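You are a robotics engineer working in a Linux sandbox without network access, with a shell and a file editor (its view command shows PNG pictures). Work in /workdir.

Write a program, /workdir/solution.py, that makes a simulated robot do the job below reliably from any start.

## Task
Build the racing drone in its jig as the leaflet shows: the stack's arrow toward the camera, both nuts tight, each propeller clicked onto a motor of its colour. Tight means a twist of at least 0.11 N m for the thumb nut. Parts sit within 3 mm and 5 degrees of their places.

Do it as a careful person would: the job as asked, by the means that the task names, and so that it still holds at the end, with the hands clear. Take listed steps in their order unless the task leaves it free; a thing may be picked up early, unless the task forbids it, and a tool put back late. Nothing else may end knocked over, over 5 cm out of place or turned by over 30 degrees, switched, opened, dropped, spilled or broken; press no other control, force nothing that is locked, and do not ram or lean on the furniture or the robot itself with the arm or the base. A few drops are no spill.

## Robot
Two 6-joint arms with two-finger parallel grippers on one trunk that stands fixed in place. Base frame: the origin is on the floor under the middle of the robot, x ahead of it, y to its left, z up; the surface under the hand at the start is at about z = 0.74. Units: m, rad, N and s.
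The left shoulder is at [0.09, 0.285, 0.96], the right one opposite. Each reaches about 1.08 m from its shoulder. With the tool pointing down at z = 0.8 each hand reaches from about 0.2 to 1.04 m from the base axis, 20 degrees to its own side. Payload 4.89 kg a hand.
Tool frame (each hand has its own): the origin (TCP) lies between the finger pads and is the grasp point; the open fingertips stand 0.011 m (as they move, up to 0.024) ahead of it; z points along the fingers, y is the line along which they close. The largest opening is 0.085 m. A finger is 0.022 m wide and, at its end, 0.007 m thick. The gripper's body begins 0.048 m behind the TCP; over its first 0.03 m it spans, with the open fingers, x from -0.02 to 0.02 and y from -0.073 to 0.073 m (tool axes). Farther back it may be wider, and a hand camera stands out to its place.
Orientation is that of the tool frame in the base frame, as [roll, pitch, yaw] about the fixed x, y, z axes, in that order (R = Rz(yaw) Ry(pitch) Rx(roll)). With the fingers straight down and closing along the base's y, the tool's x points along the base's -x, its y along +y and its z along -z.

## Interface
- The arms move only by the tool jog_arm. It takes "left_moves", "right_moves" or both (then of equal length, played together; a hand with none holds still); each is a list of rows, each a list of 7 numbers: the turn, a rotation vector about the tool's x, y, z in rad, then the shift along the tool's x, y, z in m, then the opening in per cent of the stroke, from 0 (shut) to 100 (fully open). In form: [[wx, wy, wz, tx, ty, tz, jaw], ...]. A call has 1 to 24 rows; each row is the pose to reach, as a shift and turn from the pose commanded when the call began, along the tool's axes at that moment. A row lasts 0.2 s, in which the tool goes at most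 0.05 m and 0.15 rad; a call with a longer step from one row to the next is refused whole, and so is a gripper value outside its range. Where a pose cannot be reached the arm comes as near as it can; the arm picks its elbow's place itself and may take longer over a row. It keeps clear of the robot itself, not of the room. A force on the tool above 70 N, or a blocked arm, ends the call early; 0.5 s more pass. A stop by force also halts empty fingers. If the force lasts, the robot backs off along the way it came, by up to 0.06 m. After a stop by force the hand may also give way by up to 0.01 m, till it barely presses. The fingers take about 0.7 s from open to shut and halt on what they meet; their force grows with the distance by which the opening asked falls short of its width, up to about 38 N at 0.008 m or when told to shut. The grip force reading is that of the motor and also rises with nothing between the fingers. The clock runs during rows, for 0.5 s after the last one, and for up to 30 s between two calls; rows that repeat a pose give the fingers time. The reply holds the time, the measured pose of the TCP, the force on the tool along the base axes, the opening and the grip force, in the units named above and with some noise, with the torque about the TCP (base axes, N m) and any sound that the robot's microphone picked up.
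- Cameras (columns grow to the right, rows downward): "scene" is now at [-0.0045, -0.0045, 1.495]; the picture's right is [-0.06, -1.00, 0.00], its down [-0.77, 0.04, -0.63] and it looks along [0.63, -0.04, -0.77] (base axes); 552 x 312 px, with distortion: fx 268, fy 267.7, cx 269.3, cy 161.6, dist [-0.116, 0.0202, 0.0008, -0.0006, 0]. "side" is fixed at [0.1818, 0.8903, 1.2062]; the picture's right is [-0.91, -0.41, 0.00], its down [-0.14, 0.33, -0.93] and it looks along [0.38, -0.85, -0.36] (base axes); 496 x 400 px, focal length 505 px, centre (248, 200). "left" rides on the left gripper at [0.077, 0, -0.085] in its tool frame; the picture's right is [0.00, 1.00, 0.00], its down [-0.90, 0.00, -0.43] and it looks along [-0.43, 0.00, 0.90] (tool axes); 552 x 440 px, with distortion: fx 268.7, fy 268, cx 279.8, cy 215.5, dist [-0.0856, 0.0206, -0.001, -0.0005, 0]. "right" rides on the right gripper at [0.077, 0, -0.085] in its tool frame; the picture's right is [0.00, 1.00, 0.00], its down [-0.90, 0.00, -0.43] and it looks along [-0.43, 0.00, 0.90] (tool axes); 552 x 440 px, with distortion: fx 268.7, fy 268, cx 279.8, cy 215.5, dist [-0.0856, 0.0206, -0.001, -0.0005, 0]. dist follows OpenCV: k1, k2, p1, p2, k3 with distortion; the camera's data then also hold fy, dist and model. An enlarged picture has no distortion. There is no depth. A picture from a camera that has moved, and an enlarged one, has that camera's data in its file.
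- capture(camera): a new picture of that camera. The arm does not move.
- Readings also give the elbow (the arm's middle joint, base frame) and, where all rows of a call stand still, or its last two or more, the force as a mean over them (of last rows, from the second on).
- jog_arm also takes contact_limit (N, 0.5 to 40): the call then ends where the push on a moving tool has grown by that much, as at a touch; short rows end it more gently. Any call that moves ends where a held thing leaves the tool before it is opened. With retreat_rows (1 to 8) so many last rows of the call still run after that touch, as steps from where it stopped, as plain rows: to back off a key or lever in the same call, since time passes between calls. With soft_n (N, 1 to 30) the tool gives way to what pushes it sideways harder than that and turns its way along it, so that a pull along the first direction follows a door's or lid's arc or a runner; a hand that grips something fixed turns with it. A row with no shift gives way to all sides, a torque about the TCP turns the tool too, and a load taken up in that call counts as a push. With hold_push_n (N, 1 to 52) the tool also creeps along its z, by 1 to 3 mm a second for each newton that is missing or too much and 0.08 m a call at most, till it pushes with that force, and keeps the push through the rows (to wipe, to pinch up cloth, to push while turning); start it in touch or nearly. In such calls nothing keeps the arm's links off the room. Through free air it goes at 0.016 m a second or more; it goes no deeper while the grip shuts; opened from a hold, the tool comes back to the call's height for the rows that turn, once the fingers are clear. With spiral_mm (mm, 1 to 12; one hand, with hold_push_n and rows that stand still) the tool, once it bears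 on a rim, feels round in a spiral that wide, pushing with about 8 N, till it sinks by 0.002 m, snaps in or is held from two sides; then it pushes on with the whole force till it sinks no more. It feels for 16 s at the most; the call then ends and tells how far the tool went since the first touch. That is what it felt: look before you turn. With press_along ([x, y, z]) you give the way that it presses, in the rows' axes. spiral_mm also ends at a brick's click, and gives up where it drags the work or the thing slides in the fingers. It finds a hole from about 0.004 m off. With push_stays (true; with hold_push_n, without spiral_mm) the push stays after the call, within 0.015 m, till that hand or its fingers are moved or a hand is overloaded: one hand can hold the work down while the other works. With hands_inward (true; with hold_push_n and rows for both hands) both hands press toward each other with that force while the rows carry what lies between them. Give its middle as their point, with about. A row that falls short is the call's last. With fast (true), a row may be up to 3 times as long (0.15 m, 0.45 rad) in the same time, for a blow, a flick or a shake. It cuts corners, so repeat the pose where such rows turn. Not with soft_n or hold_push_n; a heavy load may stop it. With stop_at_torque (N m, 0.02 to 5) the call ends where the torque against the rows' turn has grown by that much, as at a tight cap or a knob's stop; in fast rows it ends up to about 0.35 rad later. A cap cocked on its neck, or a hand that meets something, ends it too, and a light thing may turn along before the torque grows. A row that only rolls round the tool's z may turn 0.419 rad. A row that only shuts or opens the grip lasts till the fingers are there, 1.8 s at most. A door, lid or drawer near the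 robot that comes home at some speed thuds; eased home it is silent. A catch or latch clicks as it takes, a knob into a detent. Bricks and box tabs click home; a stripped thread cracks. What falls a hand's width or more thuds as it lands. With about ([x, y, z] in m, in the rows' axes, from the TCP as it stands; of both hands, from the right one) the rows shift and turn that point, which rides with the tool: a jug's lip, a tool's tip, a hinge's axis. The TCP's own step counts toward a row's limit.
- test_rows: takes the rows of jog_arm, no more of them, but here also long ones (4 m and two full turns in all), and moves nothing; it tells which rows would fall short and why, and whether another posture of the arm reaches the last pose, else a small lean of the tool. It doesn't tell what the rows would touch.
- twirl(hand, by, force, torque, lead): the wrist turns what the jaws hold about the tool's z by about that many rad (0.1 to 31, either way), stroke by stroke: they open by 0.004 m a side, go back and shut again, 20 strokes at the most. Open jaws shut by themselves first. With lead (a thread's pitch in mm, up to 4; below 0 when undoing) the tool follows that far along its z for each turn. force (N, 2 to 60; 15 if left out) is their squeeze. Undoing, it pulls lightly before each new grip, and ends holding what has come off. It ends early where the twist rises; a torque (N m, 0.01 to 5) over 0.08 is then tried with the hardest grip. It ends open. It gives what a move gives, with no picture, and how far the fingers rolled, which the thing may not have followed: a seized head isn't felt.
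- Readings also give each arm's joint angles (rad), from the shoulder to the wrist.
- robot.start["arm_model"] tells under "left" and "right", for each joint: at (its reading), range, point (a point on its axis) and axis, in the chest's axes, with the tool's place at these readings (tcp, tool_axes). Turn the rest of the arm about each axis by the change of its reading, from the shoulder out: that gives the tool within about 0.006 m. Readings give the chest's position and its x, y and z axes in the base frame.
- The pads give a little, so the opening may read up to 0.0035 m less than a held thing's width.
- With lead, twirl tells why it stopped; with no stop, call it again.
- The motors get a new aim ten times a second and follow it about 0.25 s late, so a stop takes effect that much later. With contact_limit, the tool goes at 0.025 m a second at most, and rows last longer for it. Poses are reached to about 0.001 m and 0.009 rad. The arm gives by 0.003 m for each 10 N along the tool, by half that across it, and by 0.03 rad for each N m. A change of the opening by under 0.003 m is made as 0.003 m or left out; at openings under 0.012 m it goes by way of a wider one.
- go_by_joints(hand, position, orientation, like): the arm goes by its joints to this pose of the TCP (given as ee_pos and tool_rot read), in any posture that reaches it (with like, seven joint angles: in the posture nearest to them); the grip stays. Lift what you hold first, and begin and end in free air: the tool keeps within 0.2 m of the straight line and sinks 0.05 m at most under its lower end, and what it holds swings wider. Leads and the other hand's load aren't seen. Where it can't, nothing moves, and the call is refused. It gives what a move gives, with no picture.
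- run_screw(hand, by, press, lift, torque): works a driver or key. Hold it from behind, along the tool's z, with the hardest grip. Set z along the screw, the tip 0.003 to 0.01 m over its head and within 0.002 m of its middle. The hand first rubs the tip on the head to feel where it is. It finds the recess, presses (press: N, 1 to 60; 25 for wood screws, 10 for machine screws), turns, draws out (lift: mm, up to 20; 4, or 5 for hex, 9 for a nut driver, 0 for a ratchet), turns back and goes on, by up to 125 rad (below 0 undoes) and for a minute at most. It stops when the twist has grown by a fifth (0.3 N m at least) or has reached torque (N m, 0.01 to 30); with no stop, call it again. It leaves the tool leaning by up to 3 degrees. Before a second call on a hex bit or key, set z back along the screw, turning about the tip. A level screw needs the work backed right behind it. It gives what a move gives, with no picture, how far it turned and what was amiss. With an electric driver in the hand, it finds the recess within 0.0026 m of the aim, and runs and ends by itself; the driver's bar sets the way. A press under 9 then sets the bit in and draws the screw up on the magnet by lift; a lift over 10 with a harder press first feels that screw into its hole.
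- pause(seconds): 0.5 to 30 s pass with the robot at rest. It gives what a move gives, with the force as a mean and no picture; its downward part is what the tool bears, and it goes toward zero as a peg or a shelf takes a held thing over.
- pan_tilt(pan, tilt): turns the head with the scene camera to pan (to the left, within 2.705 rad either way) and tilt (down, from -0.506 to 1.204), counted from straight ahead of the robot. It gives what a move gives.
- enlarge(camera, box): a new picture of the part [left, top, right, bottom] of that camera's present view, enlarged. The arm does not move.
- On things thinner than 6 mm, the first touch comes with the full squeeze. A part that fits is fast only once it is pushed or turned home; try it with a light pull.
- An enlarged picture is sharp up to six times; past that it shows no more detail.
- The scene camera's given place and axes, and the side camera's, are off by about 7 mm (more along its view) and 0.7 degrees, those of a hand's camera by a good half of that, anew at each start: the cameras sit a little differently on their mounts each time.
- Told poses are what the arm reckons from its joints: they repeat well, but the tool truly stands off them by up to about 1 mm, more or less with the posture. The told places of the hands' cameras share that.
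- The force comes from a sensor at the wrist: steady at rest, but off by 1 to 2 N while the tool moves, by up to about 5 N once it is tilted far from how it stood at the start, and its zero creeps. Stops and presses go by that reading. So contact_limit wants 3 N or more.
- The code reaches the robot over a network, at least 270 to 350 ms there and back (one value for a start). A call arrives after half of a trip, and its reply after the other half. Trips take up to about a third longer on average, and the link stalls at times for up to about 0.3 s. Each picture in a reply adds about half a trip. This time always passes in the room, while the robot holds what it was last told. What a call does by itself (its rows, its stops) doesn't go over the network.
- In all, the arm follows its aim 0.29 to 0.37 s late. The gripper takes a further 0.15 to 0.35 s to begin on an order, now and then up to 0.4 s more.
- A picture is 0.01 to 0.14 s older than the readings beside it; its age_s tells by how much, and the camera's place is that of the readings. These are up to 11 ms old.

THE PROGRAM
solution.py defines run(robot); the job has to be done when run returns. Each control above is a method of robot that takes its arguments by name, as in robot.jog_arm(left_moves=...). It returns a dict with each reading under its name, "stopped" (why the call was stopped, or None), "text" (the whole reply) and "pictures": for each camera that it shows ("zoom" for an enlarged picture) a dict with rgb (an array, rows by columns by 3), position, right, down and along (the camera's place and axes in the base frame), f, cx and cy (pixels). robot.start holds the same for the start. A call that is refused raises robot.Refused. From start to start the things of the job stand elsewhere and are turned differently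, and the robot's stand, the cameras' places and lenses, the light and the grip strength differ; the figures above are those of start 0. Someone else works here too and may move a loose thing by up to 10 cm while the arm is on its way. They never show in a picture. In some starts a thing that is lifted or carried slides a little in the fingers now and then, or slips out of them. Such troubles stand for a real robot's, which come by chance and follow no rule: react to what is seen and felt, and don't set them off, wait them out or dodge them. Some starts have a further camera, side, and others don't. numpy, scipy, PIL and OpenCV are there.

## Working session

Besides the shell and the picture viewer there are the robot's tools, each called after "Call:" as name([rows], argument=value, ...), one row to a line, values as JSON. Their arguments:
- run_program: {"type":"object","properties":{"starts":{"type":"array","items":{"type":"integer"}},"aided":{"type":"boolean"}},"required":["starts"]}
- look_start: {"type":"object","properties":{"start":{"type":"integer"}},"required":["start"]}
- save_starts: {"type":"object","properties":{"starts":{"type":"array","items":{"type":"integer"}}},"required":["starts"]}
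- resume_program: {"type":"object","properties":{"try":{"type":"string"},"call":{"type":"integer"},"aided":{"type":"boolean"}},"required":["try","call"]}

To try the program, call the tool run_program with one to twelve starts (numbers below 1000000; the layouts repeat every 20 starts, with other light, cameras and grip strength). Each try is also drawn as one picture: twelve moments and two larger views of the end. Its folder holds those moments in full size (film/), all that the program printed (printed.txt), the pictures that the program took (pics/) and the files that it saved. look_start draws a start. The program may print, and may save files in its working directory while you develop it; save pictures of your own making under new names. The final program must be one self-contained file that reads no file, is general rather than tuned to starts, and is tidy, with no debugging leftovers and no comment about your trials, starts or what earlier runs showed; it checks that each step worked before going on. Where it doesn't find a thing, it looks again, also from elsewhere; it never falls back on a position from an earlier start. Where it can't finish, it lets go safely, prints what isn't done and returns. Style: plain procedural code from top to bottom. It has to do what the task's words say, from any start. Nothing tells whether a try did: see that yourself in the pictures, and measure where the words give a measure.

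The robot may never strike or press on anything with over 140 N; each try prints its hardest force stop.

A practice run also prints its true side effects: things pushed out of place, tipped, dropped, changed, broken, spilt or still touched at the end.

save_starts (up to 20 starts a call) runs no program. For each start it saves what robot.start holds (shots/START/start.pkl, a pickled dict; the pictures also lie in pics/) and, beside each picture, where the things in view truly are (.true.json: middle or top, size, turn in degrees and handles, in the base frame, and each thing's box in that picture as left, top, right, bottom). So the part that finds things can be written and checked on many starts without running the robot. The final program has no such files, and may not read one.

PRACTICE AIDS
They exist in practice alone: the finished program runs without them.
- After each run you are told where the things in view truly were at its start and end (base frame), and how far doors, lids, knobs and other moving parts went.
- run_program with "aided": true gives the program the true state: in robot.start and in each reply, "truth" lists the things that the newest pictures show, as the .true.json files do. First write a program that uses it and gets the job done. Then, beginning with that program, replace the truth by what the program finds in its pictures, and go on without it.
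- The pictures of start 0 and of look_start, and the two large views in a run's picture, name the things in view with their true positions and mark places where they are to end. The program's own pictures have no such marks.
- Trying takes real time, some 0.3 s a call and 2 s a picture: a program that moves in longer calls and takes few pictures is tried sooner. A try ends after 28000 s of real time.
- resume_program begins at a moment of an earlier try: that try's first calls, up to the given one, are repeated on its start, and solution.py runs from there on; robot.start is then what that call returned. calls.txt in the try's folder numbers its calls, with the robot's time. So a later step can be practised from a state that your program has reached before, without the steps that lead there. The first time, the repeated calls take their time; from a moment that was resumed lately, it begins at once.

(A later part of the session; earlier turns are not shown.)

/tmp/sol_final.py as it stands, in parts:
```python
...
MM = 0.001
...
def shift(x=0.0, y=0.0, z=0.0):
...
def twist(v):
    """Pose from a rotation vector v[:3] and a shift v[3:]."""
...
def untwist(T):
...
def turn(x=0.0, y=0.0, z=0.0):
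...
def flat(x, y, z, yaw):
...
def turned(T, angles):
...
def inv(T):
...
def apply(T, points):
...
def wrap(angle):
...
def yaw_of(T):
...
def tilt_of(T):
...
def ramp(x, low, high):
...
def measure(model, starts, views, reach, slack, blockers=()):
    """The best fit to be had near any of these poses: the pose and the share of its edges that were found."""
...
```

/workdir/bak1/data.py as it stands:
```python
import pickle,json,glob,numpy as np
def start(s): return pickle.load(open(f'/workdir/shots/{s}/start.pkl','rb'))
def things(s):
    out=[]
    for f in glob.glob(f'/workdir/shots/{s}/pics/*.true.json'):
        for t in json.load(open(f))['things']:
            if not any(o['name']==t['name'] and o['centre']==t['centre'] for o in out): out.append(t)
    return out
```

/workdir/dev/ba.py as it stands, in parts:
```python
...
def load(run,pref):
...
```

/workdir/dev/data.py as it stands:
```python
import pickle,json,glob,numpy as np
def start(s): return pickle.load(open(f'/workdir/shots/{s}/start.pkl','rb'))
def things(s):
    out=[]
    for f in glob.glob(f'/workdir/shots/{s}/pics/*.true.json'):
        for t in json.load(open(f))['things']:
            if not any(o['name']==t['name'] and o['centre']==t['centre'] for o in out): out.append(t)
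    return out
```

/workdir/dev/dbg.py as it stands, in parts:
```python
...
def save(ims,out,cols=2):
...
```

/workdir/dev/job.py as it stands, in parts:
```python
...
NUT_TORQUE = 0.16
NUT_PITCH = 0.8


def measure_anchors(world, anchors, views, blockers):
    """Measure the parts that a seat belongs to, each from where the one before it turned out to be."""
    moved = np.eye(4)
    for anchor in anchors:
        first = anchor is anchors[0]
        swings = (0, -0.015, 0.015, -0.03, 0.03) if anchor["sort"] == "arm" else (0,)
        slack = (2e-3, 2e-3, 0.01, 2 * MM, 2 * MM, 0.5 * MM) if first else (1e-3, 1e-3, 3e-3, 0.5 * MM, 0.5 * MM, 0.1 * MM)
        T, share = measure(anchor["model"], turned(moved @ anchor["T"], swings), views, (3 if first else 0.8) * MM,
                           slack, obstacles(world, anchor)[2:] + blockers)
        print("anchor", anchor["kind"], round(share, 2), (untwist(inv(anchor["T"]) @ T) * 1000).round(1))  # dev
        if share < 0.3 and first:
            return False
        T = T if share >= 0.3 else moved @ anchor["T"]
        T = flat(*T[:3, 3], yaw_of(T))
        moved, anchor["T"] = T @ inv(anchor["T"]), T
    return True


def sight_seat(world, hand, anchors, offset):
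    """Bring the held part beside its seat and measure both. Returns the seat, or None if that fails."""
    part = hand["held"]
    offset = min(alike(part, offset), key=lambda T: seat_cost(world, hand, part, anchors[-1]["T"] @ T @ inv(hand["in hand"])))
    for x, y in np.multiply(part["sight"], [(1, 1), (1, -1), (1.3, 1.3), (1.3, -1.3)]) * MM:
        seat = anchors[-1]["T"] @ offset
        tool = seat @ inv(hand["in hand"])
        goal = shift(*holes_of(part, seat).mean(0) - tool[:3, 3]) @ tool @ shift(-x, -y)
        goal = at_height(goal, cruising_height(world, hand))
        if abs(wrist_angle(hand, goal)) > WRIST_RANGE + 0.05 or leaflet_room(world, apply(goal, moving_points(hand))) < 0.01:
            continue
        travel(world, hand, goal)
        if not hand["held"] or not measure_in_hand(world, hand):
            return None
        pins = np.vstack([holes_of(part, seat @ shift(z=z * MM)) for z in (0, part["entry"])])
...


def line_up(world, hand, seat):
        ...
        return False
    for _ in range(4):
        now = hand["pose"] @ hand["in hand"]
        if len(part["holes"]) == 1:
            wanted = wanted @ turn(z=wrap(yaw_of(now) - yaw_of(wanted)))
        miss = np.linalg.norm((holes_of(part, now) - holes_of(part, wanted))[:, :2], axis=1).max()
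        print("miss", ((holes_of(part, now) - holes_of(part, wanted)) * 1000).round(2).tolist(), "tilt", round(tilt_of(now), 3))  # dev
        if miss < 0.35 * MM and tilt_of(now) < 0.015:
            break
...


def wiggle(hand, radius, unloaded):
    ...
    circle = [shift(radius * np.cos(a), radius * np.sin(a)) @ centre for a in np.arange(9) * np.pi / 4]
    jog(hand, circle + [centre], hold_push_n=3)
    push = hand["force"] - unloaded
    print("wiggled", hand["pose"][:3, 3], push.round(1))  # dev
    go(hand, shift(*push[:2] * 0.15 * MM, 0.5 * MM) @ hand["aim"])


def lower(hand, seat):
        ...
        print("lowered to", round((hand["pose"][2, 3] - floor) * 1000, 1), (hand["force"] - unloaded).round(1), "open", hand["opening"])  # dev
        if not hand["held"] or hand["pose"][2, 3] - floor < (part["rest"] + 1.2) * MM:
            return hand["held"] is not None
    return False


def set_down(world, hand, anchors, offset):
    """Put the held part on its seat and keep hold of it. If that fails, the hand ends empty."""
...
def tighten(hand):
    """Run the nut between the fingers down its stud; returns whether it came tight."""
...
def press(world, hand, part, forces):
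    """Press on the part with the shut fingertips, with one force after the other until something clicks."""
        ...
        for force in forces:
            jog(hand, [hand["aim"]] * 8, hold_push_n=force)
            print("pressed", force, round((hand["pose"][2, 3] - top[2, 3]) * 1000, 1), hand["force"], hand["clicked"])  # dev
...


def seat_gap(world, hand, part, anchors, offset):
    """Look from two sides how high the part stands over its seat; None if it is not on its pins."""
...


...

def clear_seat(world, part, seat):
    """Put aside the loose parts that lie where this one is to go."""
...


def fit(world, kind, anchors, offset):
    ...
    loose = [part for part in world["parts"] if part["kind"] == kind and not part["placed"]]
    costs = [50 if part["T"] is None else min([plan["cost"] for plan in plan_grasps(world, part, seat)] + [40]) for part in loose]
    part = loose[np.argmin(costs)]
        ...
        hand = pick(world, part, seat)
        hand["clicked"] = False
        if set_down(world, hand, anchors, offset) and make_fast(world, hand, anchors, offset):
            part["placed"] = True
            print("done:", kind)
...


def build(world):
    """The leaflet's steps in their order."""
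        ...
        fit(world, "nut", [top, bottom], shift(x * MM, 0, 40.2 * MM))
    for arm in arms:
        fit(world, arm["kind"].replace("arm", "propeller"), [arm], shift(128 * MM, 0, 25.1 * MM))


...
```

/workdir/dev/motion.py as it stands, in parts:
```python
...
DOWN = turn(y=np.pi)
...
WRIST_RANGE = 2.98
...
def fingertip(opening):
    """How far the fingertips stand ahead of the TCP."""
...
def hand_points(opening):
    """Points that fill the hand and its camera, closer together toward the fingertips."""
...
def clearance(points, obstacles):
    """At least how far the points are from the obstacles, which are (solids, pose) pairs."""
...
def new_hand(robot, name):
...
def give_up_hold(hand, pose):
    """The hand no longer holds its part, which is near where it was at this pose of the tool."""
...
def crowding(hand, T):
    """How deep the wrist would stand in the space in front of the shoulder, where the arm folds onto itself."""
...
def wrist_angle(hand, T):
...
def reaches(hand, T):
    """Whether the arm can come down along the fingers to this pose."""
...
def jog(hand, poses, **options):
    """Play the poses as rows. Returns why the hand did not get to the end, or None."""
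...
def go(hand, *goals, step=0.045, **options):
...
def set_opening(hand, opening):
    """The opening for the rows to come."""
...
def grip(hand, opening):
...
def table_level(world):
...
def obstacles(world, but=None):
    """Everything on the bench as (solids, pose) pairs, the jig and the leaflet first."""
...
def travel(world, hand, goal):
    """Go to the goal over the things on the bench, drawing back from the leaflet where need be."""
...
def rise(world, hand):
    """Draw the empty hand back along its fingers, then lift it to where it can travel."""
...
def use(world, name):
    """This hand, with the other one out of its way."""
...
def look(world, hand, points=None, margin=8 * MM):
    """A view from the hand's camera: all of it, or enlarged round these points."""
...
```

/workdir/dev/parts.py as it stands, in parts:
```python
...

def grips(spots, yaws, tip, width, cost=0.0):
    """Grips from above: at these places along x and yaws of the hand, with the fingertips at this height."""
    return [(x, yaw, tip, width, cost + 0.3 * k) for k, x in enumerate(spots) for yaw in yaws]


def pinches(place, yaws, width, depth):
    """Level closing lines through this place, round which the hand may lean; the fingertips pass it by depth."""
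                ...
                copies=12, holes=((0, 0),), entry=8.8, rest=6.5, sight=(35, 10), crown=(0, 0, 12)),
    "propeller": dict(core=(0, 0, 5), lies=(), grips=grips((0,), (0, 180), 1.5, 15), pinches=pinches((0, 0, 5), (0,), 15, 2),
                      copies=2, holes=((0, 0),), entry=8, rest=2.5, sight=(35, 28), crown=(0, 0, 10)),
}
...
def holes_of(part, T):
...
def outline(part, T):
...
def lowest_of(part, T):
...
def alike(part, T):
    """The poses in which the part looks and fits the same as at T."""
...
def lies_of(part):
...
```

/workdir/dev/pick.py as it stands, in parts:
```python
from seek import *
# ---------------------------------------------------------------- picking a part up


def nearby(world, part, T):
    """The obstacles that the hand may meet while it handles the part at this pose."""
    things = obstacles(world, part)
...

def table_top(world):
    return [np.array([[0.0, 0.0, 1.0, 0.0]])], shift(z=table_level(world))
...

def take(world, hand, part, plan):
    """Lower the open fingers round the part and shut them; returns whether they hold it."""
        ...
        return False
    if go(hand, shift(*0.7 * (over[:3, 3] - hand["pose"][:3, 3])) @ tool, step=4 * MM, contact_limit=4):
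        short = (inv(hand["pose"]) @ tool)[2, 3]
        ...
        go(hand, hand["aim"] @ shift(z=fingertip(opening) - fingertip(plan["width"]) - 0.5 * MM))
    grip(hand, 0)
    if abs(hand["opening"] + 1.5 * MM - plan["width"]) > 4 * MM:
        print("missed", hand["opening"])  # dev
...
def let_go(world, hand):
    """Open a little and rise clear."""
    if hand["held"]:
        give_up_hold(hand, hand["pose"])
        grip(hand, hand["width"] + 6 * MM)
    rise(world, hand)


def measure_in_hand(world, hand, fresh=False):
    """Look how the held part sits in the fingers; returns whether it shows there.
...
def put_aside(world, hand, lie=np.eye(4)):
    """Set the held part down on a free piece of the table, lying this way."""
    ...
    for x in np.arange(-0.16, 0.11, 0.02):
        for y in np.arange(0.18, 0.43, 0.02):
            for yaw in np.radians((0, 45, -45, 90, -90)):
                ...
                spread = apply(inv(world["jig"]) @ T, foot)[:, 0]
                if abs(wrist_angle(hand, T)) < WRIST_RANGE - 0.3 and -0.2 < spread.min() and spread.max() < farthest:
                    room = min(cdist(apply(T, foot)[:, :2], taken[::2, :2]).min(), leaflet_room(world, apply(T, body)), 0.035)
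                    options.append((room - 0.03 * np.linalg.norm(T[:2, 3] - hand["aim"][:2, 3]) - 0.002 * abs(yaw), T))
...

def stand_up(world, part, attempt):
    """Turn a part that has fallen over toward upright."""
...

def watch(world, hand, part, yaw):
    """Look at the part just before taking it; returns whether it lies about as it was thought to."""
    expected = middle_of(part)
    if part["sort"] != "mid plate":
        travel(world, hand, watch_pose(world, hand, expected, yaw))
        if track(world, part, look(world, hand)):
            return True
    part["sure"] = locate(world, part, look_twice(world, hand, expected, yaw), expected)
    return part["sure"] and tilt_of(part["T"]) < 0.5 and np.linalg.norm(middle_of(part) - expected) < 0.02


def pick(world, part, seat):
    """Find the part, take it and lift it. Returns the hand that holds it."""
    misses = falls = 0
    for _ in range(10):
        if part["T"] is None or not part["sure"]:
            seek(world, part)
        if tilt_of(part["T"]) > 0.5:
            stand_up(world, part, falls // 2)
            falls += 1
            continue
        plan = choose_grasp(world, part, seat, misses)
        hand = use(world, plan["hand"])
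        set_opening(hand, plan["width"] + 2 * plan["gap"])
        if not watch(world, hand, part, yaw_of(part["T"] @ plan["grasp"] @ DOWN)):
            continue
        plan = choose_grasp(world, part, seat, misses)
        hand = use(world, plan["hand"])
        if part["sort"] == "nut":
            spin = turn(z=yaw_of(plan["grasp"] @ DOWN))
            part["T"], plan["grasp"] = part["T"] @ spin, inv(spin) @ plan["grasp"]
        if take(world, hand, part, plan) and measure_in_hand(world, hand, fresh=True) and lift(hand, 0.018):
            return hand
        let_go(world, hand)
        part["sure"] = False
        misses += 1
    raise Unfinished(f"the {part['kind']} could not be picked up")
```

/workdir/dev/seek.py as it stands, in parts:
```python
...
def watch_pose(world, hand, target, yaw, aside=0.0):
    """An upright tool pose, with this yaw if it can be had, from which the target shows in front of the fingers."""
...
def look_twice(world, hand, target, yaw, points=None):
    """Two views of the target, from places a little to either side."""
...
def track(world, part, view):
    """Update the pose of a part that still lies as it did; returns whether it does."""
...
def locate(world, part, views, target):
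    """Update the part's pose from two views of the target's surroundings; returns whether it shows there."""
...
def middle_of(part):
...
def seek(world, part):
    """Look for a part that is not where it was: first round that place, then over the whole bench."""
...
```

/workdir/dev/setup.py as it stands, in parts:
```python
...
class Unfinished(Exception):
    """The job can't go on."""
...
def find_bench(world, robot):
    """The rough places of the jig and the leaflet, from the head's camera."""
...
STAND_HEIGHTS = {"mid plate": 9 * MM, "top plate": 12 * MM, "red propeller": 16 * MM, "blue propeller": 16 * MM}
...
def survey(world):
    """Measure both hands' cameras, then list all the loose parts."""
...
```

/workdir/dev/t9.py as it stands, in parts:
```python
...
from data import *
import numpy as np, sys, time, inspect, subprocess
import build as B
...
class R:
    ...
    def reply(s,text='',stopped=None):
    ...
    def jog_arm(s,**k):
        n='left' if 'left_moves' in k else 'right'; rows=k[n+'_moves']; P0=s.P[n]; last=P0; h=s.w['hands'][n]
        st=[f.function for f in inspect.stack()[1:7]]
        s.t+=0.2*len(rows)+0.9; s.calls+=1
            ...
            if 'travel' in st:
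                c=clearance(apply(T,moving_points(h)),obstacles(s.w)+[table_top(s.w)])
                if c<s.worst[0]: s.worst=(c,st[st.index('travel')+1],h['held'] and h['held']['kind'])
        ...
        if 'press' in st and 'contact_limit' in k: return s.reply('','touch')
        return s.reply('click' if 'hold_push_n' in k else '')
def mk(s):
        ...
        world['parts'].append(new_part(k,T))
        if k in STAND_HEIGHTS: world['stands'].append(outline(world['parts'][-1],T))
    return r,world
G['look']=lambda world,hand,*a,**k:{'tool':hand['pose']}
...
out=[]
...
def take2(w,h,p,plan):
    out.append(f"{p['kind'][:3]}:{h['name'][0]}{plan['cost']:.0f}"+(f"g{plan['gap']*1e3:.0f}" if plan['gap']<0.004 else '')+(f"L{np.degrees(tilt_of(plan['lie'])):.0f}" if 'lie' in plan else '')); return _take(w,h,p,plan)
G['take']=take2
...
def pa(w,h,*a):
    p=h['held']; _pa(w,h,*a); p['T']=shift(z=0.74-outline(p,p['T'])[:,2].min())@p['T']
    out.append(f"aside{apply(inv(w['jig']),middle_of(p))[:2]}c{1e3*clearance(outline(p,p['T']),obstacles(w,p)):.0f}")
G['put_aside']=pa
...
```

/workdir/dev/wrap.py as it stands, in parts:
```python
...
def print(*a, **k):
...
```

```bash
cd /workdir/dev; cat > ed.py <<'E'
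def sub(f,a,b,n=1):
    t=open(f).read(); assert t.count(a)>=1,(f,a); assert n==0 or t.count(a)==n,(f,a,t.count(a)); open(f,'w').write(t.replace(a,b))
def between(f,a,b,new):
    t=open(f).read(); i=t.index(a); j=t.index(b,i) if b else len(t); open(f,'w').write(t[:i]+new+t[j:])
E
python3 - <<'E'
from ed import *
sub('parts.py','''def grips(spots, yaws, tip, width, cost=0.0):
    """Grips from above: at these places along x and yaws of the hand, with the fingertips at this height."""
    return [(x, yaw, tip, width, cost + 0.3 * k) for k, x in enumerate(spots) for yaw in yaws]
''','''def grips(spots, yaws, tip, width, cost=0.0, leans=(0,)):
    """Grips from above: at these places along x and yaws and leans of the hand, with the fingertips at this height."""
    return [(x, yaw, lean, tip, width, cost + 0.3 * k + abs(lean) / 12)
            for k, x in enumerate(spots) for yaw in yaws for lean in leans]
''')
sub('parts.py','''grips=grips((0,), (0, 180), 1.5, 15), pinches=pinches((0, 0, 5), (0,), 15, 2),
''','''grips=grips((0,), (0, 180), 1.5, 15, leans=(0, 15, -15, 28, -28)), pinches=[],
''')
between('pick.py','def table_top','def take(','''def floor_at(z):
    return [np.array([[0.0, 0.0, 1.0, 0.0]])], shift(z=z)


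def reach_cost(world, hand, tool):
    """How awkward this tool pose is for the hand."""
    if abs(wrist_angle(hand, tool)) > WRIST_RANGE:
        return np.inf
    across = max(0, 0.05 - hand["side"] * (tool[1, 3] - world["jig"][1, 3]))
    return 0.1 * abs(wrist_angle(hand, tool)) + 15 * across + 60 * crowding(hand, tool)


def seat_cost(world, hand, part, tool, width):
    """How awkward it is to let go of the part at this tool pose."""
    if abs(wrist_angle(hand, tool)) > WRIST_RANGE:
        return np.inf
    room = clearance(apply(tool, hand_points(width + 5 * MM)), nearby(world, part, tool))
    return 0.3 * abs(wrist_angle(hand, tool)) + 8 * ramp(room, 2 * MM, -2 * MM) + 60 * crowding(hand, tool)


def sunk_in(tool, width, floors):
    """By how much the fingers have to be drawn back to clear these floors."""
    return np.clip(0.5 * MM - clearance(apply(tool, hand_points(width)), floors), 0, 5 * MM) / abs(tool[2, 2])


def finger_room(tool, width, things):
    """What it costs to put the fingers round something this wide, and the best gap to leave at each side."""
    room, gap = max((min(clearance(apply(tool, hand_points(width + 2 * gap)), things), gap), gap)
                    for gap in (5 * MM, 3.5 * MM, 2 * MM))
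    return 6 * ramp(room, 3 * MM, 0) + 10 * ramp(room, 0, -8 * MM), gap


def by_cost(plans, key="cost"):
    return sorted((plan for plan in plans if plan["cost"] < np.inf), key=lambda plan: plan[key])


def plan_grasps(world, part, seat):
    """Ways to take the part so that it can be set on its seat, best first."""
    things, plans = nearby(world, part, part["T"]), []
    for x, yaw, lean, tip, width, liking in part["grips"]:
        width, lean = width * MM, np.radians(lean)
        grasp = (flat(x * MM, 0, (tip + 10 * abs(np.sin(lean))) * MM, np.radians(yaw)) @ turn(y=lean)
                 @ DOWN @ shift(z=-fingertip(width)))
        tool = part["T"] @ grasp
        sunk = sunk_in(tool, width, [floor_at(table_level(world)), things[0]]) if tip < 0 else 0
        cramp, gap = finger_room(tool @ shift(z=-sunk), width, things[1:] if sunk else things)
        for name, hand in world["hands"].items():
            strain = cramp + reach_cost(world, hand, tool)
            cost = strain + liking + 3 * (sunk > 1.5 * MM) + min(
                seat_cost(world, hand, part, T @ grasp, width) for T in alike(part, seat)[::part["copies"] // 4 or 1])
            plans.append({"cost": cost, "strain": strain, "hand": name, "grasp": grasp, "width": width, "gap": gap, "tip": tip})
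    return by_cost(plans)


def workable(tool):
    """Whether the hand, with its camera, can work at the table while it leans like this."""
    return tool[2, 2] < -0.55 and abs(tool[2, 1]) < 0.3 and -0.65 < tool[2, 0] < 0.83


def plan_pinches(world, part):
    """Ways to take the part with a leaning hand so that it can be set down elsewhere, as near to upright as may be."""
    things, floor, plans = nearby(world, part, part["T"]), floor_at(lowest_of(part, part["T"])), []
    for place, angles, width, depth in part["pinches"]:
        width = width * MM
        for side in turned(shift(*np.multiply(place, MM)) @ turn(*np.radians(angles)), (0, np.pi)):
            for lean in np.radians(np.arange(0, 360, 7.5)):
                grasp = side @ turn(y=lean) @ shift(z=depth * MM - fingertip(width))
                lies = [lie for lie in lies_of(part) if workable(lie @ grasp)]
                if lies and workable(part["T"] @ grasp):
                    sunk = sunk_in(part["T"] @ grasp, width, [floor])
                    grasp, lie = grasp @ shift(z=-sunk), min(lies, key=tilt_of)
                    tool = part["T"] @ grasp
                    cramp, gap = finger_room(tool, width, things)
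                    cost = DETOUR + 0.6 * cramp + 0.4 * sunk / MM + 5 * tilt_of(lie) + 2 + tool[2, 2] + (lie @ grasp)[2, 2]
                    for name, hand in world["hands"].items():
                        strain = cost + reach_cost(world, hand, tool)
                        plans.append({"cost": strain, "strain": strain, "hand": name, "grasp": grasp, "width": width,
                                      "gap": gap, "tip": 2, "lie": lie})
    return plans


def ways_to_take(world, part, seat):
    """All plans in the order of their liking. Those with a lie are detours by way of a free place on the table."""
    plans = plan_grasps(world, part, seat) if tilt_of(part["T"]) < 0.5 else []
    yield from (plan for plan in plans if plan["strain"] < DETOUR)
    yield from by_cost([plan for plan in plans if plan["strain"] >= DETOUR] + plan_pinches(world, part), "strain")


def choose_grasp(world, part, seat, misses):
    """The best way to take the part that an arm can reach, or after repeated misses the next one."""
    reached = []
    for plan in ways_to_take(world, part, seat):
        if reaches(use(world, plan["hand"]), part["T"] @ plan["grasp"]):
            reached.append(plan)
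            if len(reached) > misses // 2:
                break
    if not reached:
        raise Unfinished(f"the {part['kind']} can't be reached as it lies")
    return reached[-1]


''')
sub('pick.py','''# ---------------------------------------------------------------- picking a part up

''','''# ---------------------------------------------------------------- picking a part up

DETOUR = 6

''')
between('pick.py','''    if go(hand, shift(*0.7''','def measure_in_hand','''    touched = go(hand, shift(*0.7 * (over[:3, 3] - hand["pose"][:3, 3])) @ tool, step=4 * MM, contact_limit=4)
    print("touched", round((inv(hand["pose"]) @ tool)[2, 3] * 1000, 1), hand["force"]) if touched else 0  # dev
    if touched and (inv(hand["pose"]) @ tool)[2, 3] > max(1, 3 - plan["tip"]) * MM:
        return False
    if touched and plan["tip"] < 0:
        set_opening(hand, 0)
        jog(hand, [hand["aim"]] * 2, hold_push_n=2)
    else:
        if touched:
            go(hand, hand["aim"] @ shift(z=fingertip(opening) - fingertip(plan["width"]) - 0.5 * MM))
        grip(hand, 0)
    if all(abs(hand["opening"] + 1.5 * MM - width) > 4 * MM for width in [plan["width"]] + [way[4] * MM for way in part["grips"]]):
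        print("missed", hand["opening"])  # dev
        return False
    hand["held"], hand["in hand"] = part, inv(shift(z=hand["pose"][2, 3] - tool[2, 3]) @ tool) @ part["T"]
    return True


def lift(hand, height):
    """Draw the held part straight up; returns whether it came freely."""
    return not go(hand, shift(z=height) @ hand["aim"], step=5 * MM, contact_limit=12) and hand["held"] is not None


def let_go(world, hand):
    """Open a little if the fingers are shut on something, and rise clear."""
    if hand["held"]:
        give_up_hold(hand, hand["pose"])
    if hand["jaw"] == 0 and hand["opening"] > 2 * MM:
        grip(hand, hand["opening"] + 6.5 * MM)
    rise(world, hand)


''')
sub('pick.py','''                if abs(wrist_angle(hand, T)) < WRIST_RANGE - 0.3 and -0.2 < spread.min() and spread.max() < farthest:
''','''                within_reach = not crowding(hand, T) and not crowding(hand, shift(*T[:3, 3] - (0.02, 0, 0)))
                if within_reach and abs(wrist_angle(hand, T)) < WRIST_RANGE - 0.3 and -0.2 < spread.min() and spread.max() < farthest:
''')
between('pick.py','def stand_up',None,'''def watch(world, hand, part, yaw):
    """Look at the part just before taking it; returns whether it lies about as it was thought to."""
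    expected = middle_of(part)
    if part["sort"] != "mid plate" and tilt_of(part["T"]) < 0.5:
        travel(world, hand, watch_pose(world, hand, expected, yaw))
        if track(world, part, look(world, hand)):
            return True
    part["sure"] = locate(world, part, look_twice(world, hand, expected, yaw), expected)
    return part["sure"] and np.linalg.norm(middle_of(part) - expected) < 0.02


def pick(world, part, seat):
    """Find the part, take it and lift it. Returns the hand that holds it."""
    misses = 0
    for _ in range(12):
        if not part["sure"]:
            seek(world, part)
        plan = choose_grasp(world, part, seat, misses)
        hand = use(world, plan["hand"])
        set_opening(hand, plan["width"] + 2 * plan["gap"])
        if not watch(world, hand, part, yaw_of(part["T"] @ plan["grasp"] @ DOWN)):
            continue
        plan = choose_grasp(world, part, seat, misses)
        hand = use(world, plan["hand"])
        if "lie" in plan:
            if take(world, hand, part, plan) and lift(hand, 0.018):
                put_aside(world, hand, plan["lie"])
                continue
        else:
            if part["sort"] == "nut":
                spin = turn(z=yaw_of(plan["grasp"] @ DOWN))
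                part["T"], plan["grasp"] = part["T"] @ spin, inv(spin) @ plan["grasp"]
            if take(world, hand, part, plan) and measure_in_hand(world, hand, fresh=True) and lift(hand, 0.018):
                return hand
        let_go(world, hand)
        part["sure"] = False
        misses += 1
    raise Unfinished(f"the {part['kind']} could not be picked up")
''')

# ---- job
sub('job.py','''(2e-3, 2e-3, 0.01, 2 * MM, 2 * MM, 0.5 * MM) if first else (1e-3, 1e-3, 3e-3, 0.5 * MM, 0.5 * MM, 0.1 * MM)''',
 '''(2e-3, 2e-3, 0.01, 2 * MM, 2 * MM, 0.05 * MM) if first else (1e-3, 1e-3, 3e-3, 0.5 * MM, 0.5 * MM, 0.05 * MM)''')
sub('job.py','''        T = flat(*T[:3, 3], yaw_of(T))
        moved''','''        T = flat(*T[:2, 3], anchor["T"][2, 3], yaw_of(T))
        moved''')
sub('job.py','''    offset = min(alike(part, offset), key=lambda T: seat_cost(world, hand, part, anchors[-1]["T"] @ T @ inv(hand["in hand"])))
''','''    offset = min(alike(part, offset),
                 key=lambda T: seat_cost(world, hand, part, anchors[-1]["T"] @ T @ inv(hand["in hand"]), hand["opening"]))
''')
sub('job.py','''    for _ in range(4):
        now = hand["pose"] @ hand["in hand"]''','''    for allowed in np.arange(0.35, 1.2, 0.15) * MM:
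        now = hand["pose"] @ hand["in hand"]''')
sub('job.py','if miss < 0.35 * MM and tilt_of(now) < 0.015:','if miss < allowed and tilt_of(now) < 0.015:')
sub('job.py','''    jog(hand, circle + [centre], hold_push_n=3)''','''    jog(hand, circle + [centre], hold_push_n=3, press_along=[*map(float, -centre[2, :3])])''')
sub('job.py','''shift(*push[:2] * 0.15 * MM, 0.5 * MM)''','''shift(*push[:2] * 0.15 * MM, 1.6 * MM)''')
sub('job.py','''        if not hand["held"] or hand["pose"][2, 3] - floor < (part["rest"] + 1.2) * MM:
            return hand["held"] is not None
    return False
''','''        if not hand["held"] or hand["pose"][2, 3] - floor < (part["rest"] + 0.8) * MM:
            break
    return hand["held"] is not None and hand["pose"][2, 3] - floor < (part["rest"] + 2.5) * MM
''')
sub('job.py','''    if hand["held"]:
        put_aside(world, hand)
    part["sure"] = False
    return False
''','''    if hand["held"]:
        put_aside(world, hand)
    else:
        let_go(world, hand)
    return False
''')
sub('job.py','''    grip(hand, 0)
    if not travel(world, hand, shift(z=5 * MM) @ top)''','''    hand["clicked"] = False
    grip(hand, 0)
    if not travel(world, hand, shift(z=5 * MM) @ top)''')
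sub('job.py','''[hand["aim"]] * 8, hold_push_n=force''','''[hand["aim"]] * 7, hold_push_n=force''')
between('job.py','def seat_gap','def clear_seat','''def gap_on_pins(part, seat):
    """How high the part stands over its seat; infinite if it is not on its pins."""
    for T in alike(part, seat):
        off = holes_of(part, part["T"]) - holes_of(part, T)
        if np.linalg.norm(off[:, :2], axis=1).max() < (6 if part["sort"] in FASTENERS else 2.5) * MM:
            return off[:, 2].max() if off[:, 2].max() < part["entry"] * MM else np.inf
    return np.inf


def inspect(world, hand, part, anchors, offset):
    """Look from two sides how the part sits on its seat."""
    views = look_twice(world, hand, middle_of(part), yaw_of(hand["aim"] @ DOWN), outline(part, part["T"]))
    measure_anchors(world, anchors, views, [])
    seat = min(alike(part, anchors[-1]["T"] @ offset), key=lambda T: abs(wrap(yaw_of(T) - yaw_of(part["T"]))))
    swings = (0, -0.025, 0.025)
    if part["sort"] == "propeller":
        seat, swings = flat(*seat[:3, 3], yaw_of(part["T"])), (0, *np.arange(-0.4, 0.41, 0.04))
    starts = [seat @ flat(0, 0, z * MM, yaw) for z in (0, 3, 6) for yaw in swings]
    T, share = measure(part["model"], starts, views, 2 * MM, (0.03, 0.03, 0.03, 3 * MM, 3 * MM, 3 * MM), obstacles(world, part)[2:])
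    print("seated?", part["kind"], round(share, 2), ((holes_of(part, T) - holes_of(part, seat)) * 1000).round(1).tolist(), untwist(inv(seat) @ T)[:3].round(3))  # dev
    part["sure"] = share > 0.35 and gap_on_pins({**part, "T": T}, seat) < np.inf
    if part["sure"]:
        part["T"] = T


def make_fast(world, hand, part, anchors, offset):
    """Fasten or let go of the part that is on its pins, and see how it sits."""
    if part["sort"] == "nut" and hand["held"]:
        part["fastened"] = tighten(hand)
    let_go(world, hand)
    if part["sort"] == "propeller":
        press(world, hand, part, (20, 30, 40, 50))
        if hand["clicked"]:
            part.update(T=flat(*(anchors[-1]["T"] @ offset)[:3, 3], yaw_of(part["T"])), sure=True, fastened=True)
            return
    inspect(world, hand, part, anchors, offset)
    if part["sure"] and part["sort"] not in FASTENERS and gap_on_pins(part, anchors[-1]["T"] @ offset) > 1.6 * MM:
        press(world, hand, part, (6,))
        inspect(world, hand, part, anchors, offset)


''')
between('job.py','''    costs = [50 if''','def build','''    costs = [min([plan["cost"] for plan in plan_grasps(world, part, seat)] + [40]) if part["sure"] else 50 for part in loose]
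    part = loose[np.argmin(costs)]
    clear_seat(world, part, seat)
    for _ in range(12):
        if not part["sure"]:
            seek(world, part)
        seat = anchors[-1]["T"] @ offset
        gap = gap_on_pins(part, seat)
        if gap < 2.5 * MM and (part["fastened"] or part["sort"] not in FASTENERS):
            part.update(T=flat(*part["T"][:2, 3], seat[2, 3], yaw_of(part["T"])), placed=True)
            print("done:", kind)
            return part
        if gap < np.inf and part["sort"] in FASTENERS:
            plan = plan_grasps(world, part, seat)[0]
            hand = use(world, plan["hand"])
            if part["sort"] == "nut":
                take(world, hand, part, plan)
        else:
            hand = pick(world, part, seat)
            if not set_down(world, hand, anchors, offset):
                continue
        make_fast(world, hand, part, anchors, offset)
    raise Unfinished(f"the {kind} does not stay on its seat")


''')
sub('job.py','NUT_PITCH = 0.8\n','NUT_PITCH = 0.8\nFASTENERS = ("nut", "propeller")\n')

# ---- smoke test
sub('t9.py',"[table_top(s.w)]","[floor_at(0.74)]")
sub('t9.py',"return s.reply('click' if 'hold_push_n' in k else '')","return {**s.reply(),'heard':'snap' if 'press' in st and 'hold_push_n' in k else None}\n    def test_rows(s,**k):\n        n='left' if 'left_moves' in k else 'right'; rows=k[n+'_moves']; h=s.w['hands'][n]; T=s.P[n]@twist(rows[-1][:6]); assert len(rows)<=24\n        bad=crowding(h,T)>0.022 or (h['side']*T[1,3]<-0.22 and T[0,3]<0.36)\n        return {n+' hand would fall short':f'row {len(rows)} (x)'} if bad else {}")
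sub('t9.py',"import numpy as np, sys, time, inspect, subprocess","import numpy as np, sys, time, subprocess, inspect as insp")
sub('t9.py',"inspect.stack","insp.stack",0)
sub('t9.py',"if 'lie' in plan else '')","if 'lie' in plan else '')+(f\"^{np.degrees(tilt_of(p['T']@plan['grasp']@DOWN)):.0f}\" if tilt_of(p['T']@plan['grasp']@DOWN)>0.05 else '')+('S' if abs(plan['width']-0.011)<1e-4 else '')")
sub('t9.py',"        if k in STAND_HEIGHTS: world['stands'].append(outline(world['parts'][-1],T))","        if k in STAND_HEIGHTS: world['stands'].append(outline(world['parts'][-1],T))\n        if k=='top plate': world['stands']+=[outline(world['parts'][-1],T@shift(y=-np.sign(T[0,1])*y)) for y in (0.045,0.085)]")
sub('t9.py',"out.append(f\"aside{","p['T']=flat(*p['T'][:3,3],yaw_of(p['T'])) if tilt_of(p['T'])<0.3 else p['T']; out.append(f\"aside{")
E
(timeout 560 python3 t9.py n 13 19 14 15 & timeout 560 python3 t9.py n 12 1 8 7; wait)
```

```text
12 blu:l1 red:l0 blu:l1 red:l2 mid:r0 sta:l0 cam:l0 top:r0 nut:l0 nut:l0 blu:r0 red:r0 blu:r0 red:r2^15 cpu 21 sim 419 204 worst 8 ('press', None)
1 blu:l1 mid:r1 aside[-0.04  -0.383]c18 red:l0 blu:l1 red:l2 mid:r2S sta:l0 cam:l0 top:r0 nut:r0 nut:l6L0^7 aside[-0.14  0.26]c87 nut:l0 blu:r0 red:r0 blu:r0 red:r1 cpu 26 sim 477 225 worst 7 ('put_aside', 'mid plate')
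8 blu:l1 mid:l2S aside[-0.1    0.317]c36 red:l0 blu:l1 red:l1 mid:l2S sta:l0 cam:l0 top:r0 nut:r0 nut:r0 blu:r0 red:r0 blu:r0 red:r1 cpu 20 sim 419 208 worst 7 ('take', None)
7 blu:l1 red:l0 blu:l1 red:l1 mid:r0 sta:l0 cam:l1 top:r0 nut:r0 nut:r0 blu:r0 red:r0 blu:r0 red:r1 cpu 20 sim 410 202 worst 8 ('press', None)
13 mid:r1g4 aside[ 0.021 -0.417]c28 blu:l0 red:l0 blu:l1 red:l2 mid:r2S sta:l0 cam:l0 top:r0 nut:r0 nut:r6L0^15 aside[-0.06 -0.2 ]c9 nut:r0 blu:r0 red:r2^15 blu:r0 red:r3^28 cpu 25 sim 468 222 worst 8 ('put_aside', 'nut')
19 blu:l1 red:l0 blu:l0 red:l6L0^15 aside[-0.054  0.313]c37 red:l1 mid:r0 sta:l0 cam:l0 top:r0 nut:l0 nut:r0 blu:r0 red:r0 blu:r0 red:r1 cpu 25 sim 439 214 worst 8 ('press', None)
14 blu:l1 red:l0 blu:l1 red:l2 mid:r0 sta:l0 cam:l0 top:r0 nut:l0 nut:r6L0^15 aside[-0.1  -0.36]c15 nut:r0 blu:r0 red:r0 blu:r0 red:r1 cpu 24 sim 439 212 worst 8 ('press', None)
15 red:r0 aside[-0.14  -0.321]c19 blu:l1 red:l0 blu:l1 red:l2 mid:r2S sta:l0 cam:l0 top:r0 nut:l0 nut:l0 blu:r0 red:r5^28 blu:r0 red:r1 cpu 22 sim 434 212 worst 4 ('take', None)
```

```bash
cd /workdir/dev; head -30 ../runs/009_start15/trace.txt | cut -c1-150 | sed -n 9,30p; python3 - <<'E'
from data import *
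for t in things(15): print(t['name'],[round(x,3) for x in t['centre']],t.get('yaw'))
E
python3 -c "
from PIL import Image
import glob
f=sorted(glob.glob('/workdir/shots/15/pics/*scene*.png'))[0]; im=Image.open(f).crop((150,110,420,260)).resize((1080,600),Image.LANCZOS); im.save('/tmp/m1.png')"
```

```text
[24 52s] seen red arm [[0.818, 0.385], [0.309, 0.271]] [0.62, 0.71, 0.79, 0.83, 0.91]
[24 52s] seen blue arm [[0.666, 0.13], [0.329, 0.163]] [0.71, 0.84, 0.85, 0.87, 0.9]
[24 52s] seen mid plate [[0.747, -0.281]] [0.33, 0.37, 0.4, 0.4, 0.9]
[24 52s] seen stack [[0.616, 0.341]] [0.44, 0.5, 0.84, 0.9]
[24 52s] seen camera [[0.581, 0.19]] [0.63, 0.86, 0.9, 0.91, 0.91]
[24 52s] seen top plate [[0.664, -0.276]] [0.53, 0.55, 0.61, 0.65, 1.0]
[24 52s] seen nut [[0.526, 0.199], [0.548, 0.255]] [0.89, 0.95, 0.95, 0.95, 0.98]
[24 52s] seen red propeller [[0.372, -0.118], [0.408, -0.142]] [0.96, 0.96, 0.96, 0.97, 0.97]
[24 52s] seen blue propeller [[0.445, -0.167], [0.482, -0.191]] [0.94, 0.95, 0.95, 0.96, 0.97]
[27 75s] track red propeller 0.89 0.8 [ 0.     -0.0001  1.0267  0.4085 -0.1422  0.7555]
[27 75s] take red propeller right cost 0.3 gap 0.005 [ 0.    -0.     0.     0.     0.     0.026] [ 0.4085 -0.1422  0.7813]
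[31 81s] in hand [0.62, 0.56, 0.6] 0.62 [ 0.3 -0.5  2.4 -0.6 -0.1  0. ] open 0.0148
[32 83s] aside red propeller 0.031 [-0.001  0.     1.027  0.366 -0.285  0.762]
[34]    jog_arm: stopped in row 15 (right hand): the force on the tool changed by as much as was asked; the commanded pose now lies on the row's line,
[39 100s] track blue arm 0.85 0.8 [0.0003 0.     0.4392 0.3292 0.1621 0.7395]
[39 100s] take blue arm left cost 0.6 gap 0.005 [ 0.    -0.     0.     0.085  0.     0.025] [0.4061 0.1982 0.7648]
[43 107s] in hand [0.78, 0.81, 0.82] 0.78 [ 2.3 -3.3  1.1 -0.  -0.5  0. ] open 0.012
[45 115s] RESYNC [-0.7  0.7 -0.7  1.2  2.  -1.3] [-0.4 -0.5 -0.3]
[46 115s] in hand [0.78, 0.79, 0.8] 0.78 [ 0.2  0.1 -1.5  0.   0.1 -0. ] open 0.012
[47 115s] anchor bottom plate 0.95 [ 0.5 -0.2  0.1 -0.   0.  -0.3]
[50 120s] in hand [0.75, 0.76, 0.8] 0.75 [-1.6 -1.9 -0.7  0.   0.  -0.2] open 0.012
[50 120s] miss [[-0.66, -0.29, -0.39], [-0.66, -0.29, -0.36]] tilt 0.001
red motor arm [0.385, 0.271, 0.756] 1.0
blue motor arm [0.649, 0.205, 0.756] 103.0
red motor arm [0.741, 0.375, 0.756] -172.0
blue motor arm [0.398, 0.195, 0.756] 25.0
mid plate [0.748, -0.278, 0.754] -171.0
top plate [0.664, -0.276, 0.754] -171.0
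flight stack [0.616, 0.342, 0.746] -179.0
flight camera [0.577, 0.192, 0.751] -118.0
red racing propeller [0.372, -0.118, 0.761] 61.0
blue racing propeller [0.445, -0.166, 0.761] 54.0
red racing propeller [0.408, -0.142, 0.761] 59.0
blue racing propeller [0.482, -0.19, 0.761] 57.0
thumb nut [0.548, 0.256, 0.746] 42.0
thumb nut [0.526, 0.2, 0.746] 28.0
bottom plate [0.522, 0.015, 0.776] -90.0
racing drone leaflet [0.813, 0.049, 0.873] -91.0
```

View /tmp/m1.png

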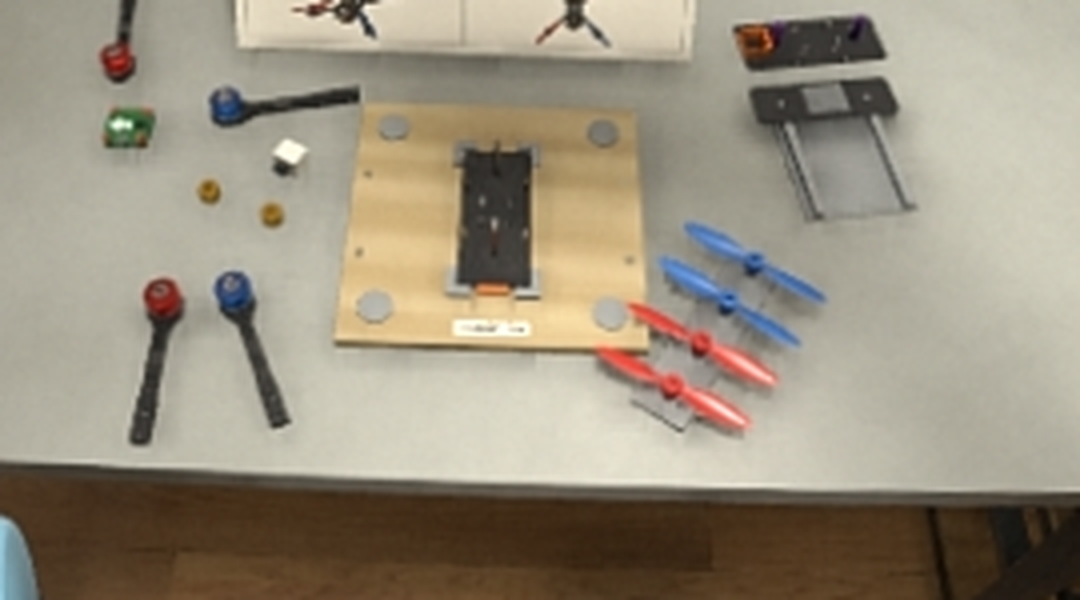

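```bash
cd /workdir; ls; ls runs | head -5; ls runs/001*/pics runs/002*/pics 2>/dev/null | head -40; ls /workdir/*.png /tmp/*.png 2>/dev/null | head -20
```

```text
bak1
dev
pics
runs
shots
solution.py
start0
002_start8
003_start8
004_start0
005_start16
006_start16
runs/002_start8/pics:
000_left.json
000_left.png
000_right.json
000_right.png
000_scene.json
000_scene.png
000_side.json
000_side.png
001_zoom.json
001_zoom.png
/tmp/007_start13.png
/tmp/007_start2.png
/tmp/007_start8.png
/tmp/a.png
/tmp/b.png
/tmp/m0.png
/tmp/m1.png
/tmp/m2.png
/tmp/p-1.png
/tmp/p1.png
```

```bash
cd /workdir; ls pics | head -30; ls runs/003_start8/pics | head -20; python3 - <<'E'
import json,glob
t=json.load(open(sorted(glob.glob('/workdir/shots/0/pics/*scene*.true.json'))[0]))
print(type(t), t.keys() if isinstance(t,dict) else len(t))
L=t if isinstance(t,list) else t.get('things')
for x in L:
    if 'prop' in x['name']: print(x); break
if isinstance(t,dict):
    for k,v in t.items():
        if k!='things': print(k,str(v)[:900])
E
```

```text
000_left.json
000_left.png
000_right.json
000_right.png
000_scene.json
000_scene.png
000_side.json
000_side.png
001_zoom.json
001_zoom.png
002_zoom.json
002_zoom.png
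003_zoom.json
003_zoom.png
004_zoom.json
004_zoom.png
005_zoom.json
005_zoom.png
006_zoom.json
006_zoom.png
<class 'dict'> dict_keys(['time_s', 'things'])
{'name': 'red racing propeller', 'centre': [0.491, -0.209, 0.761], 'size': [0.127, 0.015, 0.01], 'yaw': 84.0, 'tilt': 0, 'foot_top_z': [0.756, 0.766], 'box': [305, 185, 343, 190]}
time_s 0.0
```

View /workdir/runs/002_start8/pics/001_zoom.png

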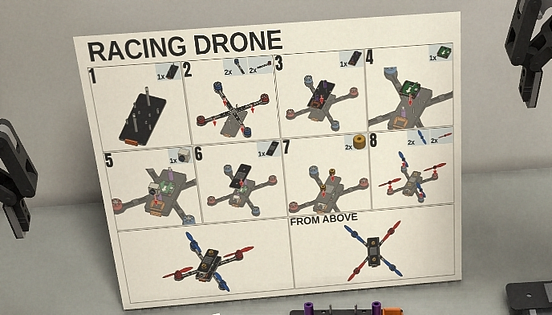

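```bash
cd /workdir/dev; python3 - <<'E'
from ed import *
sub('job.py','''    hand["clicked"] = False
    grip(hand, 0)
''','''    grip(hand, 0)
''')
sub('job.py','''        if len(part["holes"]) == 1:
            wanted = wanted @ turn(z=wrap(yaw_of(now) - yaw_of(wanted)))
''','''        askew = wrap(yaw_of(now) - yaw_of(wanted))
        if part["sort"] == "nut":
            wanted, askew = wanted @ turn(z=askew), 0
''')
sub('job.py','if miss < allowed and tilt_of(now) < 0.015:','if miss < allowed and max(tilt_of(now), abs(askew)) < 0.015:')
sub('job.py','''(6 if part["sort"] in FASTENERS else 2.5)''','''(6 if part["sort"] == "nut" else 2.5)''')
sub('job.py','''    swings = (0, -0.025, 0.025)
    if part["sort"] == "propeller":
        seat, swings = flat(*seat[:3, 3], yaw_of(part["T"])), (0, *np.arange(-0.4, 0.41, 0.04))
    starts = [seat @ flat(0, 0, z * MM, yaw) for z in (0, 3, 6) for yaw in swings]
''','''    starts = [seat @ flat(0, 0, z * MM, yaw) for z in (0, 3, 6) for yaw in (0, -0.025, 0.025)]
''')
between('job.py','''        if hand["clicked"]:
            part.update''','def clear_seat','''        part["sure"] = part["fastened"] = hand["clicked"]
        part["T"] = flat(*(anchors[-1]["T"] @ offset)[:3, 3], yaw_of(part["T"]))
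        return
    inspect(world, hand, part, anchors, offset)
    if part["sure"] and part["sort"] != "nut" and gap_on_pins(part, anchors[-1]["T"] @ offset) > 1.6 * MM:
        press(world, hand, part, (6,))
        inspect(world, hand, part, anchors, offset)


''')
sub('job.py','''part["sort"] not in FASTENERS):''','''part["sort"] not in ("nut", "propeller")):''')
between('job.py','''        if gap < np.inf and part["sort"] in FASTENERS''','''            if not set_down(world''','''        if gap < np.inf and part["sort"] == "nut":
            plan = plan_grasps(world, part, seat)[0]
            hand = use(world, plan["hand"])
            take(world, hand, part, plan)
        else:
            hand = pick(world, part, seat)
            hand["clicked"] = False
''')
sub('job.py','FASTENERS = ("nut", "propeller")\n','')
sub('job.py','''    for arm in arms:
''','''    for arm in sorted(arms, key=lambda arm: -arm["T"][1, 0] - 0.3 * arm["T"][0, 0]):
''')
sub('pick.py','np.arange(0.18, 0.43, 0.02)','np.arange(0.16, 0.43, 0.02)')
sub('pick.py','''    if touched and plan["tip"] < 0:''','''    if touched and plan["tip"] < 0 and not world.get("noPush"):''')
E
cat > x_fall.py <<'E'

def _run(robot):
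    import os
    G = globals()
    world = {"hands": {name: new_hand(robot, name) for name in ("left", "right")}, "parts": [], "stands": []}
    find_bench(world, robot); survey(world)
    key = min(_KEYS, key=lambda s: np.abs(np.subtract(_KEYS[s], robot.start["left_ee_pos"] + robot.start["right_ee_pos"])).sum())
    print("cwd", os.getcwd(), key)
    part_of = lambda k, i=0: [p for p in world["parts"] if p["kind"] == k][i]
    seat = world["jig"] @ shift(z=0.06)
    if key in (15, 3):
        p = part_of("top plate")
        hand = pick(world, p, seat)
        print("wiggle test"); 
        try: jog(hand, [hand["aim"]], hold_push_n=1, press_along=[0.0, 0.0, 1.0])
        except robot.Refused as e: print("REFUSED", e)
        for i in range(6):
            if hand["held"]: put_aside(world, hand)
            world["noPush"] = i % 2
            print("=== noPush", i % 2)
            hand = pick(world, p, seat)
            measure_in_hand(world, hand)
        put_aside(world, hand)
        return
    tests = {0: [("nut", 0, (90, 0)), ("camera", 0, (0, 90)), ("red arm", 0, (90, 0))],
             6: [("camera", 0, (90, 0)), ("blue arm", 0, (-90, 0)), ("nut", 1, (90, 0))],
             10: [("blue arm", 0, (90, 0)), ("nut", 0, (90, 0)), ("camera", 0, (0, -90))]}[key]
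    for kind, i, lie in tests:
        print("=== fall", kind, lie)
        p = part_of(kind, i)
        try:
            keep = G["lies_of"]; G["lies_of"] = lambda part: [turn(*np.radians(lie))]
            plan = by_cost(plan_pinches(world, p))[0]
            G["lies_of"] = keep
            hand = use(world, plan["hand"])
            watch(world, hand, p, 0)
            if take(world, hand, p, plan) and lift(hand, 0.02): put_aside(world, hand, plan["lie"])
            else: let_go(world, hand); p["sure"] = False
            print("=== now pick")
            hand = pick(world, p, seat)
            measure_in_hand(world, hand)
            put_aside(world, hand)
            p["sure"] = True
        except Unfinished as e: print("UNF", e)
E
python3 - <<'E' >> x_fall.py
from data import *
print('_KEYS =',{s:list(start(s)['left_ee_pos'])+list(start(s)['right_ee_pos']) for s in (15,3,0,6,10)})
E
tail -1 x_fall.py; timeout 300 python3 t9.py n 15 17 ; python3 build.py x_fall.py
```

```text
_KEYS = {15: [0.6382, 0.4738, 1.0638, 0.5603, -0.0034, 1.0331], 3: [0.6162, 0.1933, 0.9965, 0.5915, -0.363, 1.0812], 0: [0.5543, 0.3941, 1.0141, 0.5553, -0.0758, 1.0348], 6: [0.609, 0.1477, 1.011, 0.6619, -0.357, 1.0503], 10: [0.551, 0.1029, 1.0687, 0.5891, -0.4001, 1.0476]}
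15 red:r0 aside[-0.14  -0.321]c19 blu:l1 red:l0 blu:l1 red:l2 mid:r2S sta:l0 cam:l0 top:r0 nut:l0 nut:l0 blu:r0 red:r1 red:r0 blu:r0 cpu 22 sim 434 212 worst 8 ('press', None)
17 blu:l1 red:l0 blu:l1 red:l2 mid:r0 sta:l0 cam:l1 top:r0 nut:l0 nut:r0 blu:r0 red:r1 red:r0 blu:r0 cpu 22 sim 423 205 worst 8 ('press', None)
```

```bash
cd /workdir/dev; sed -i 's/robot.start\["left_ee_pos"\] + robot.start\["right_ee_pos"\]/[*robot.start["left_ee_pos"], *robot.start["right_ee_pos"]]/' x_fall.py; python3 build.py x_fall.py
```

```text
(no output)
```

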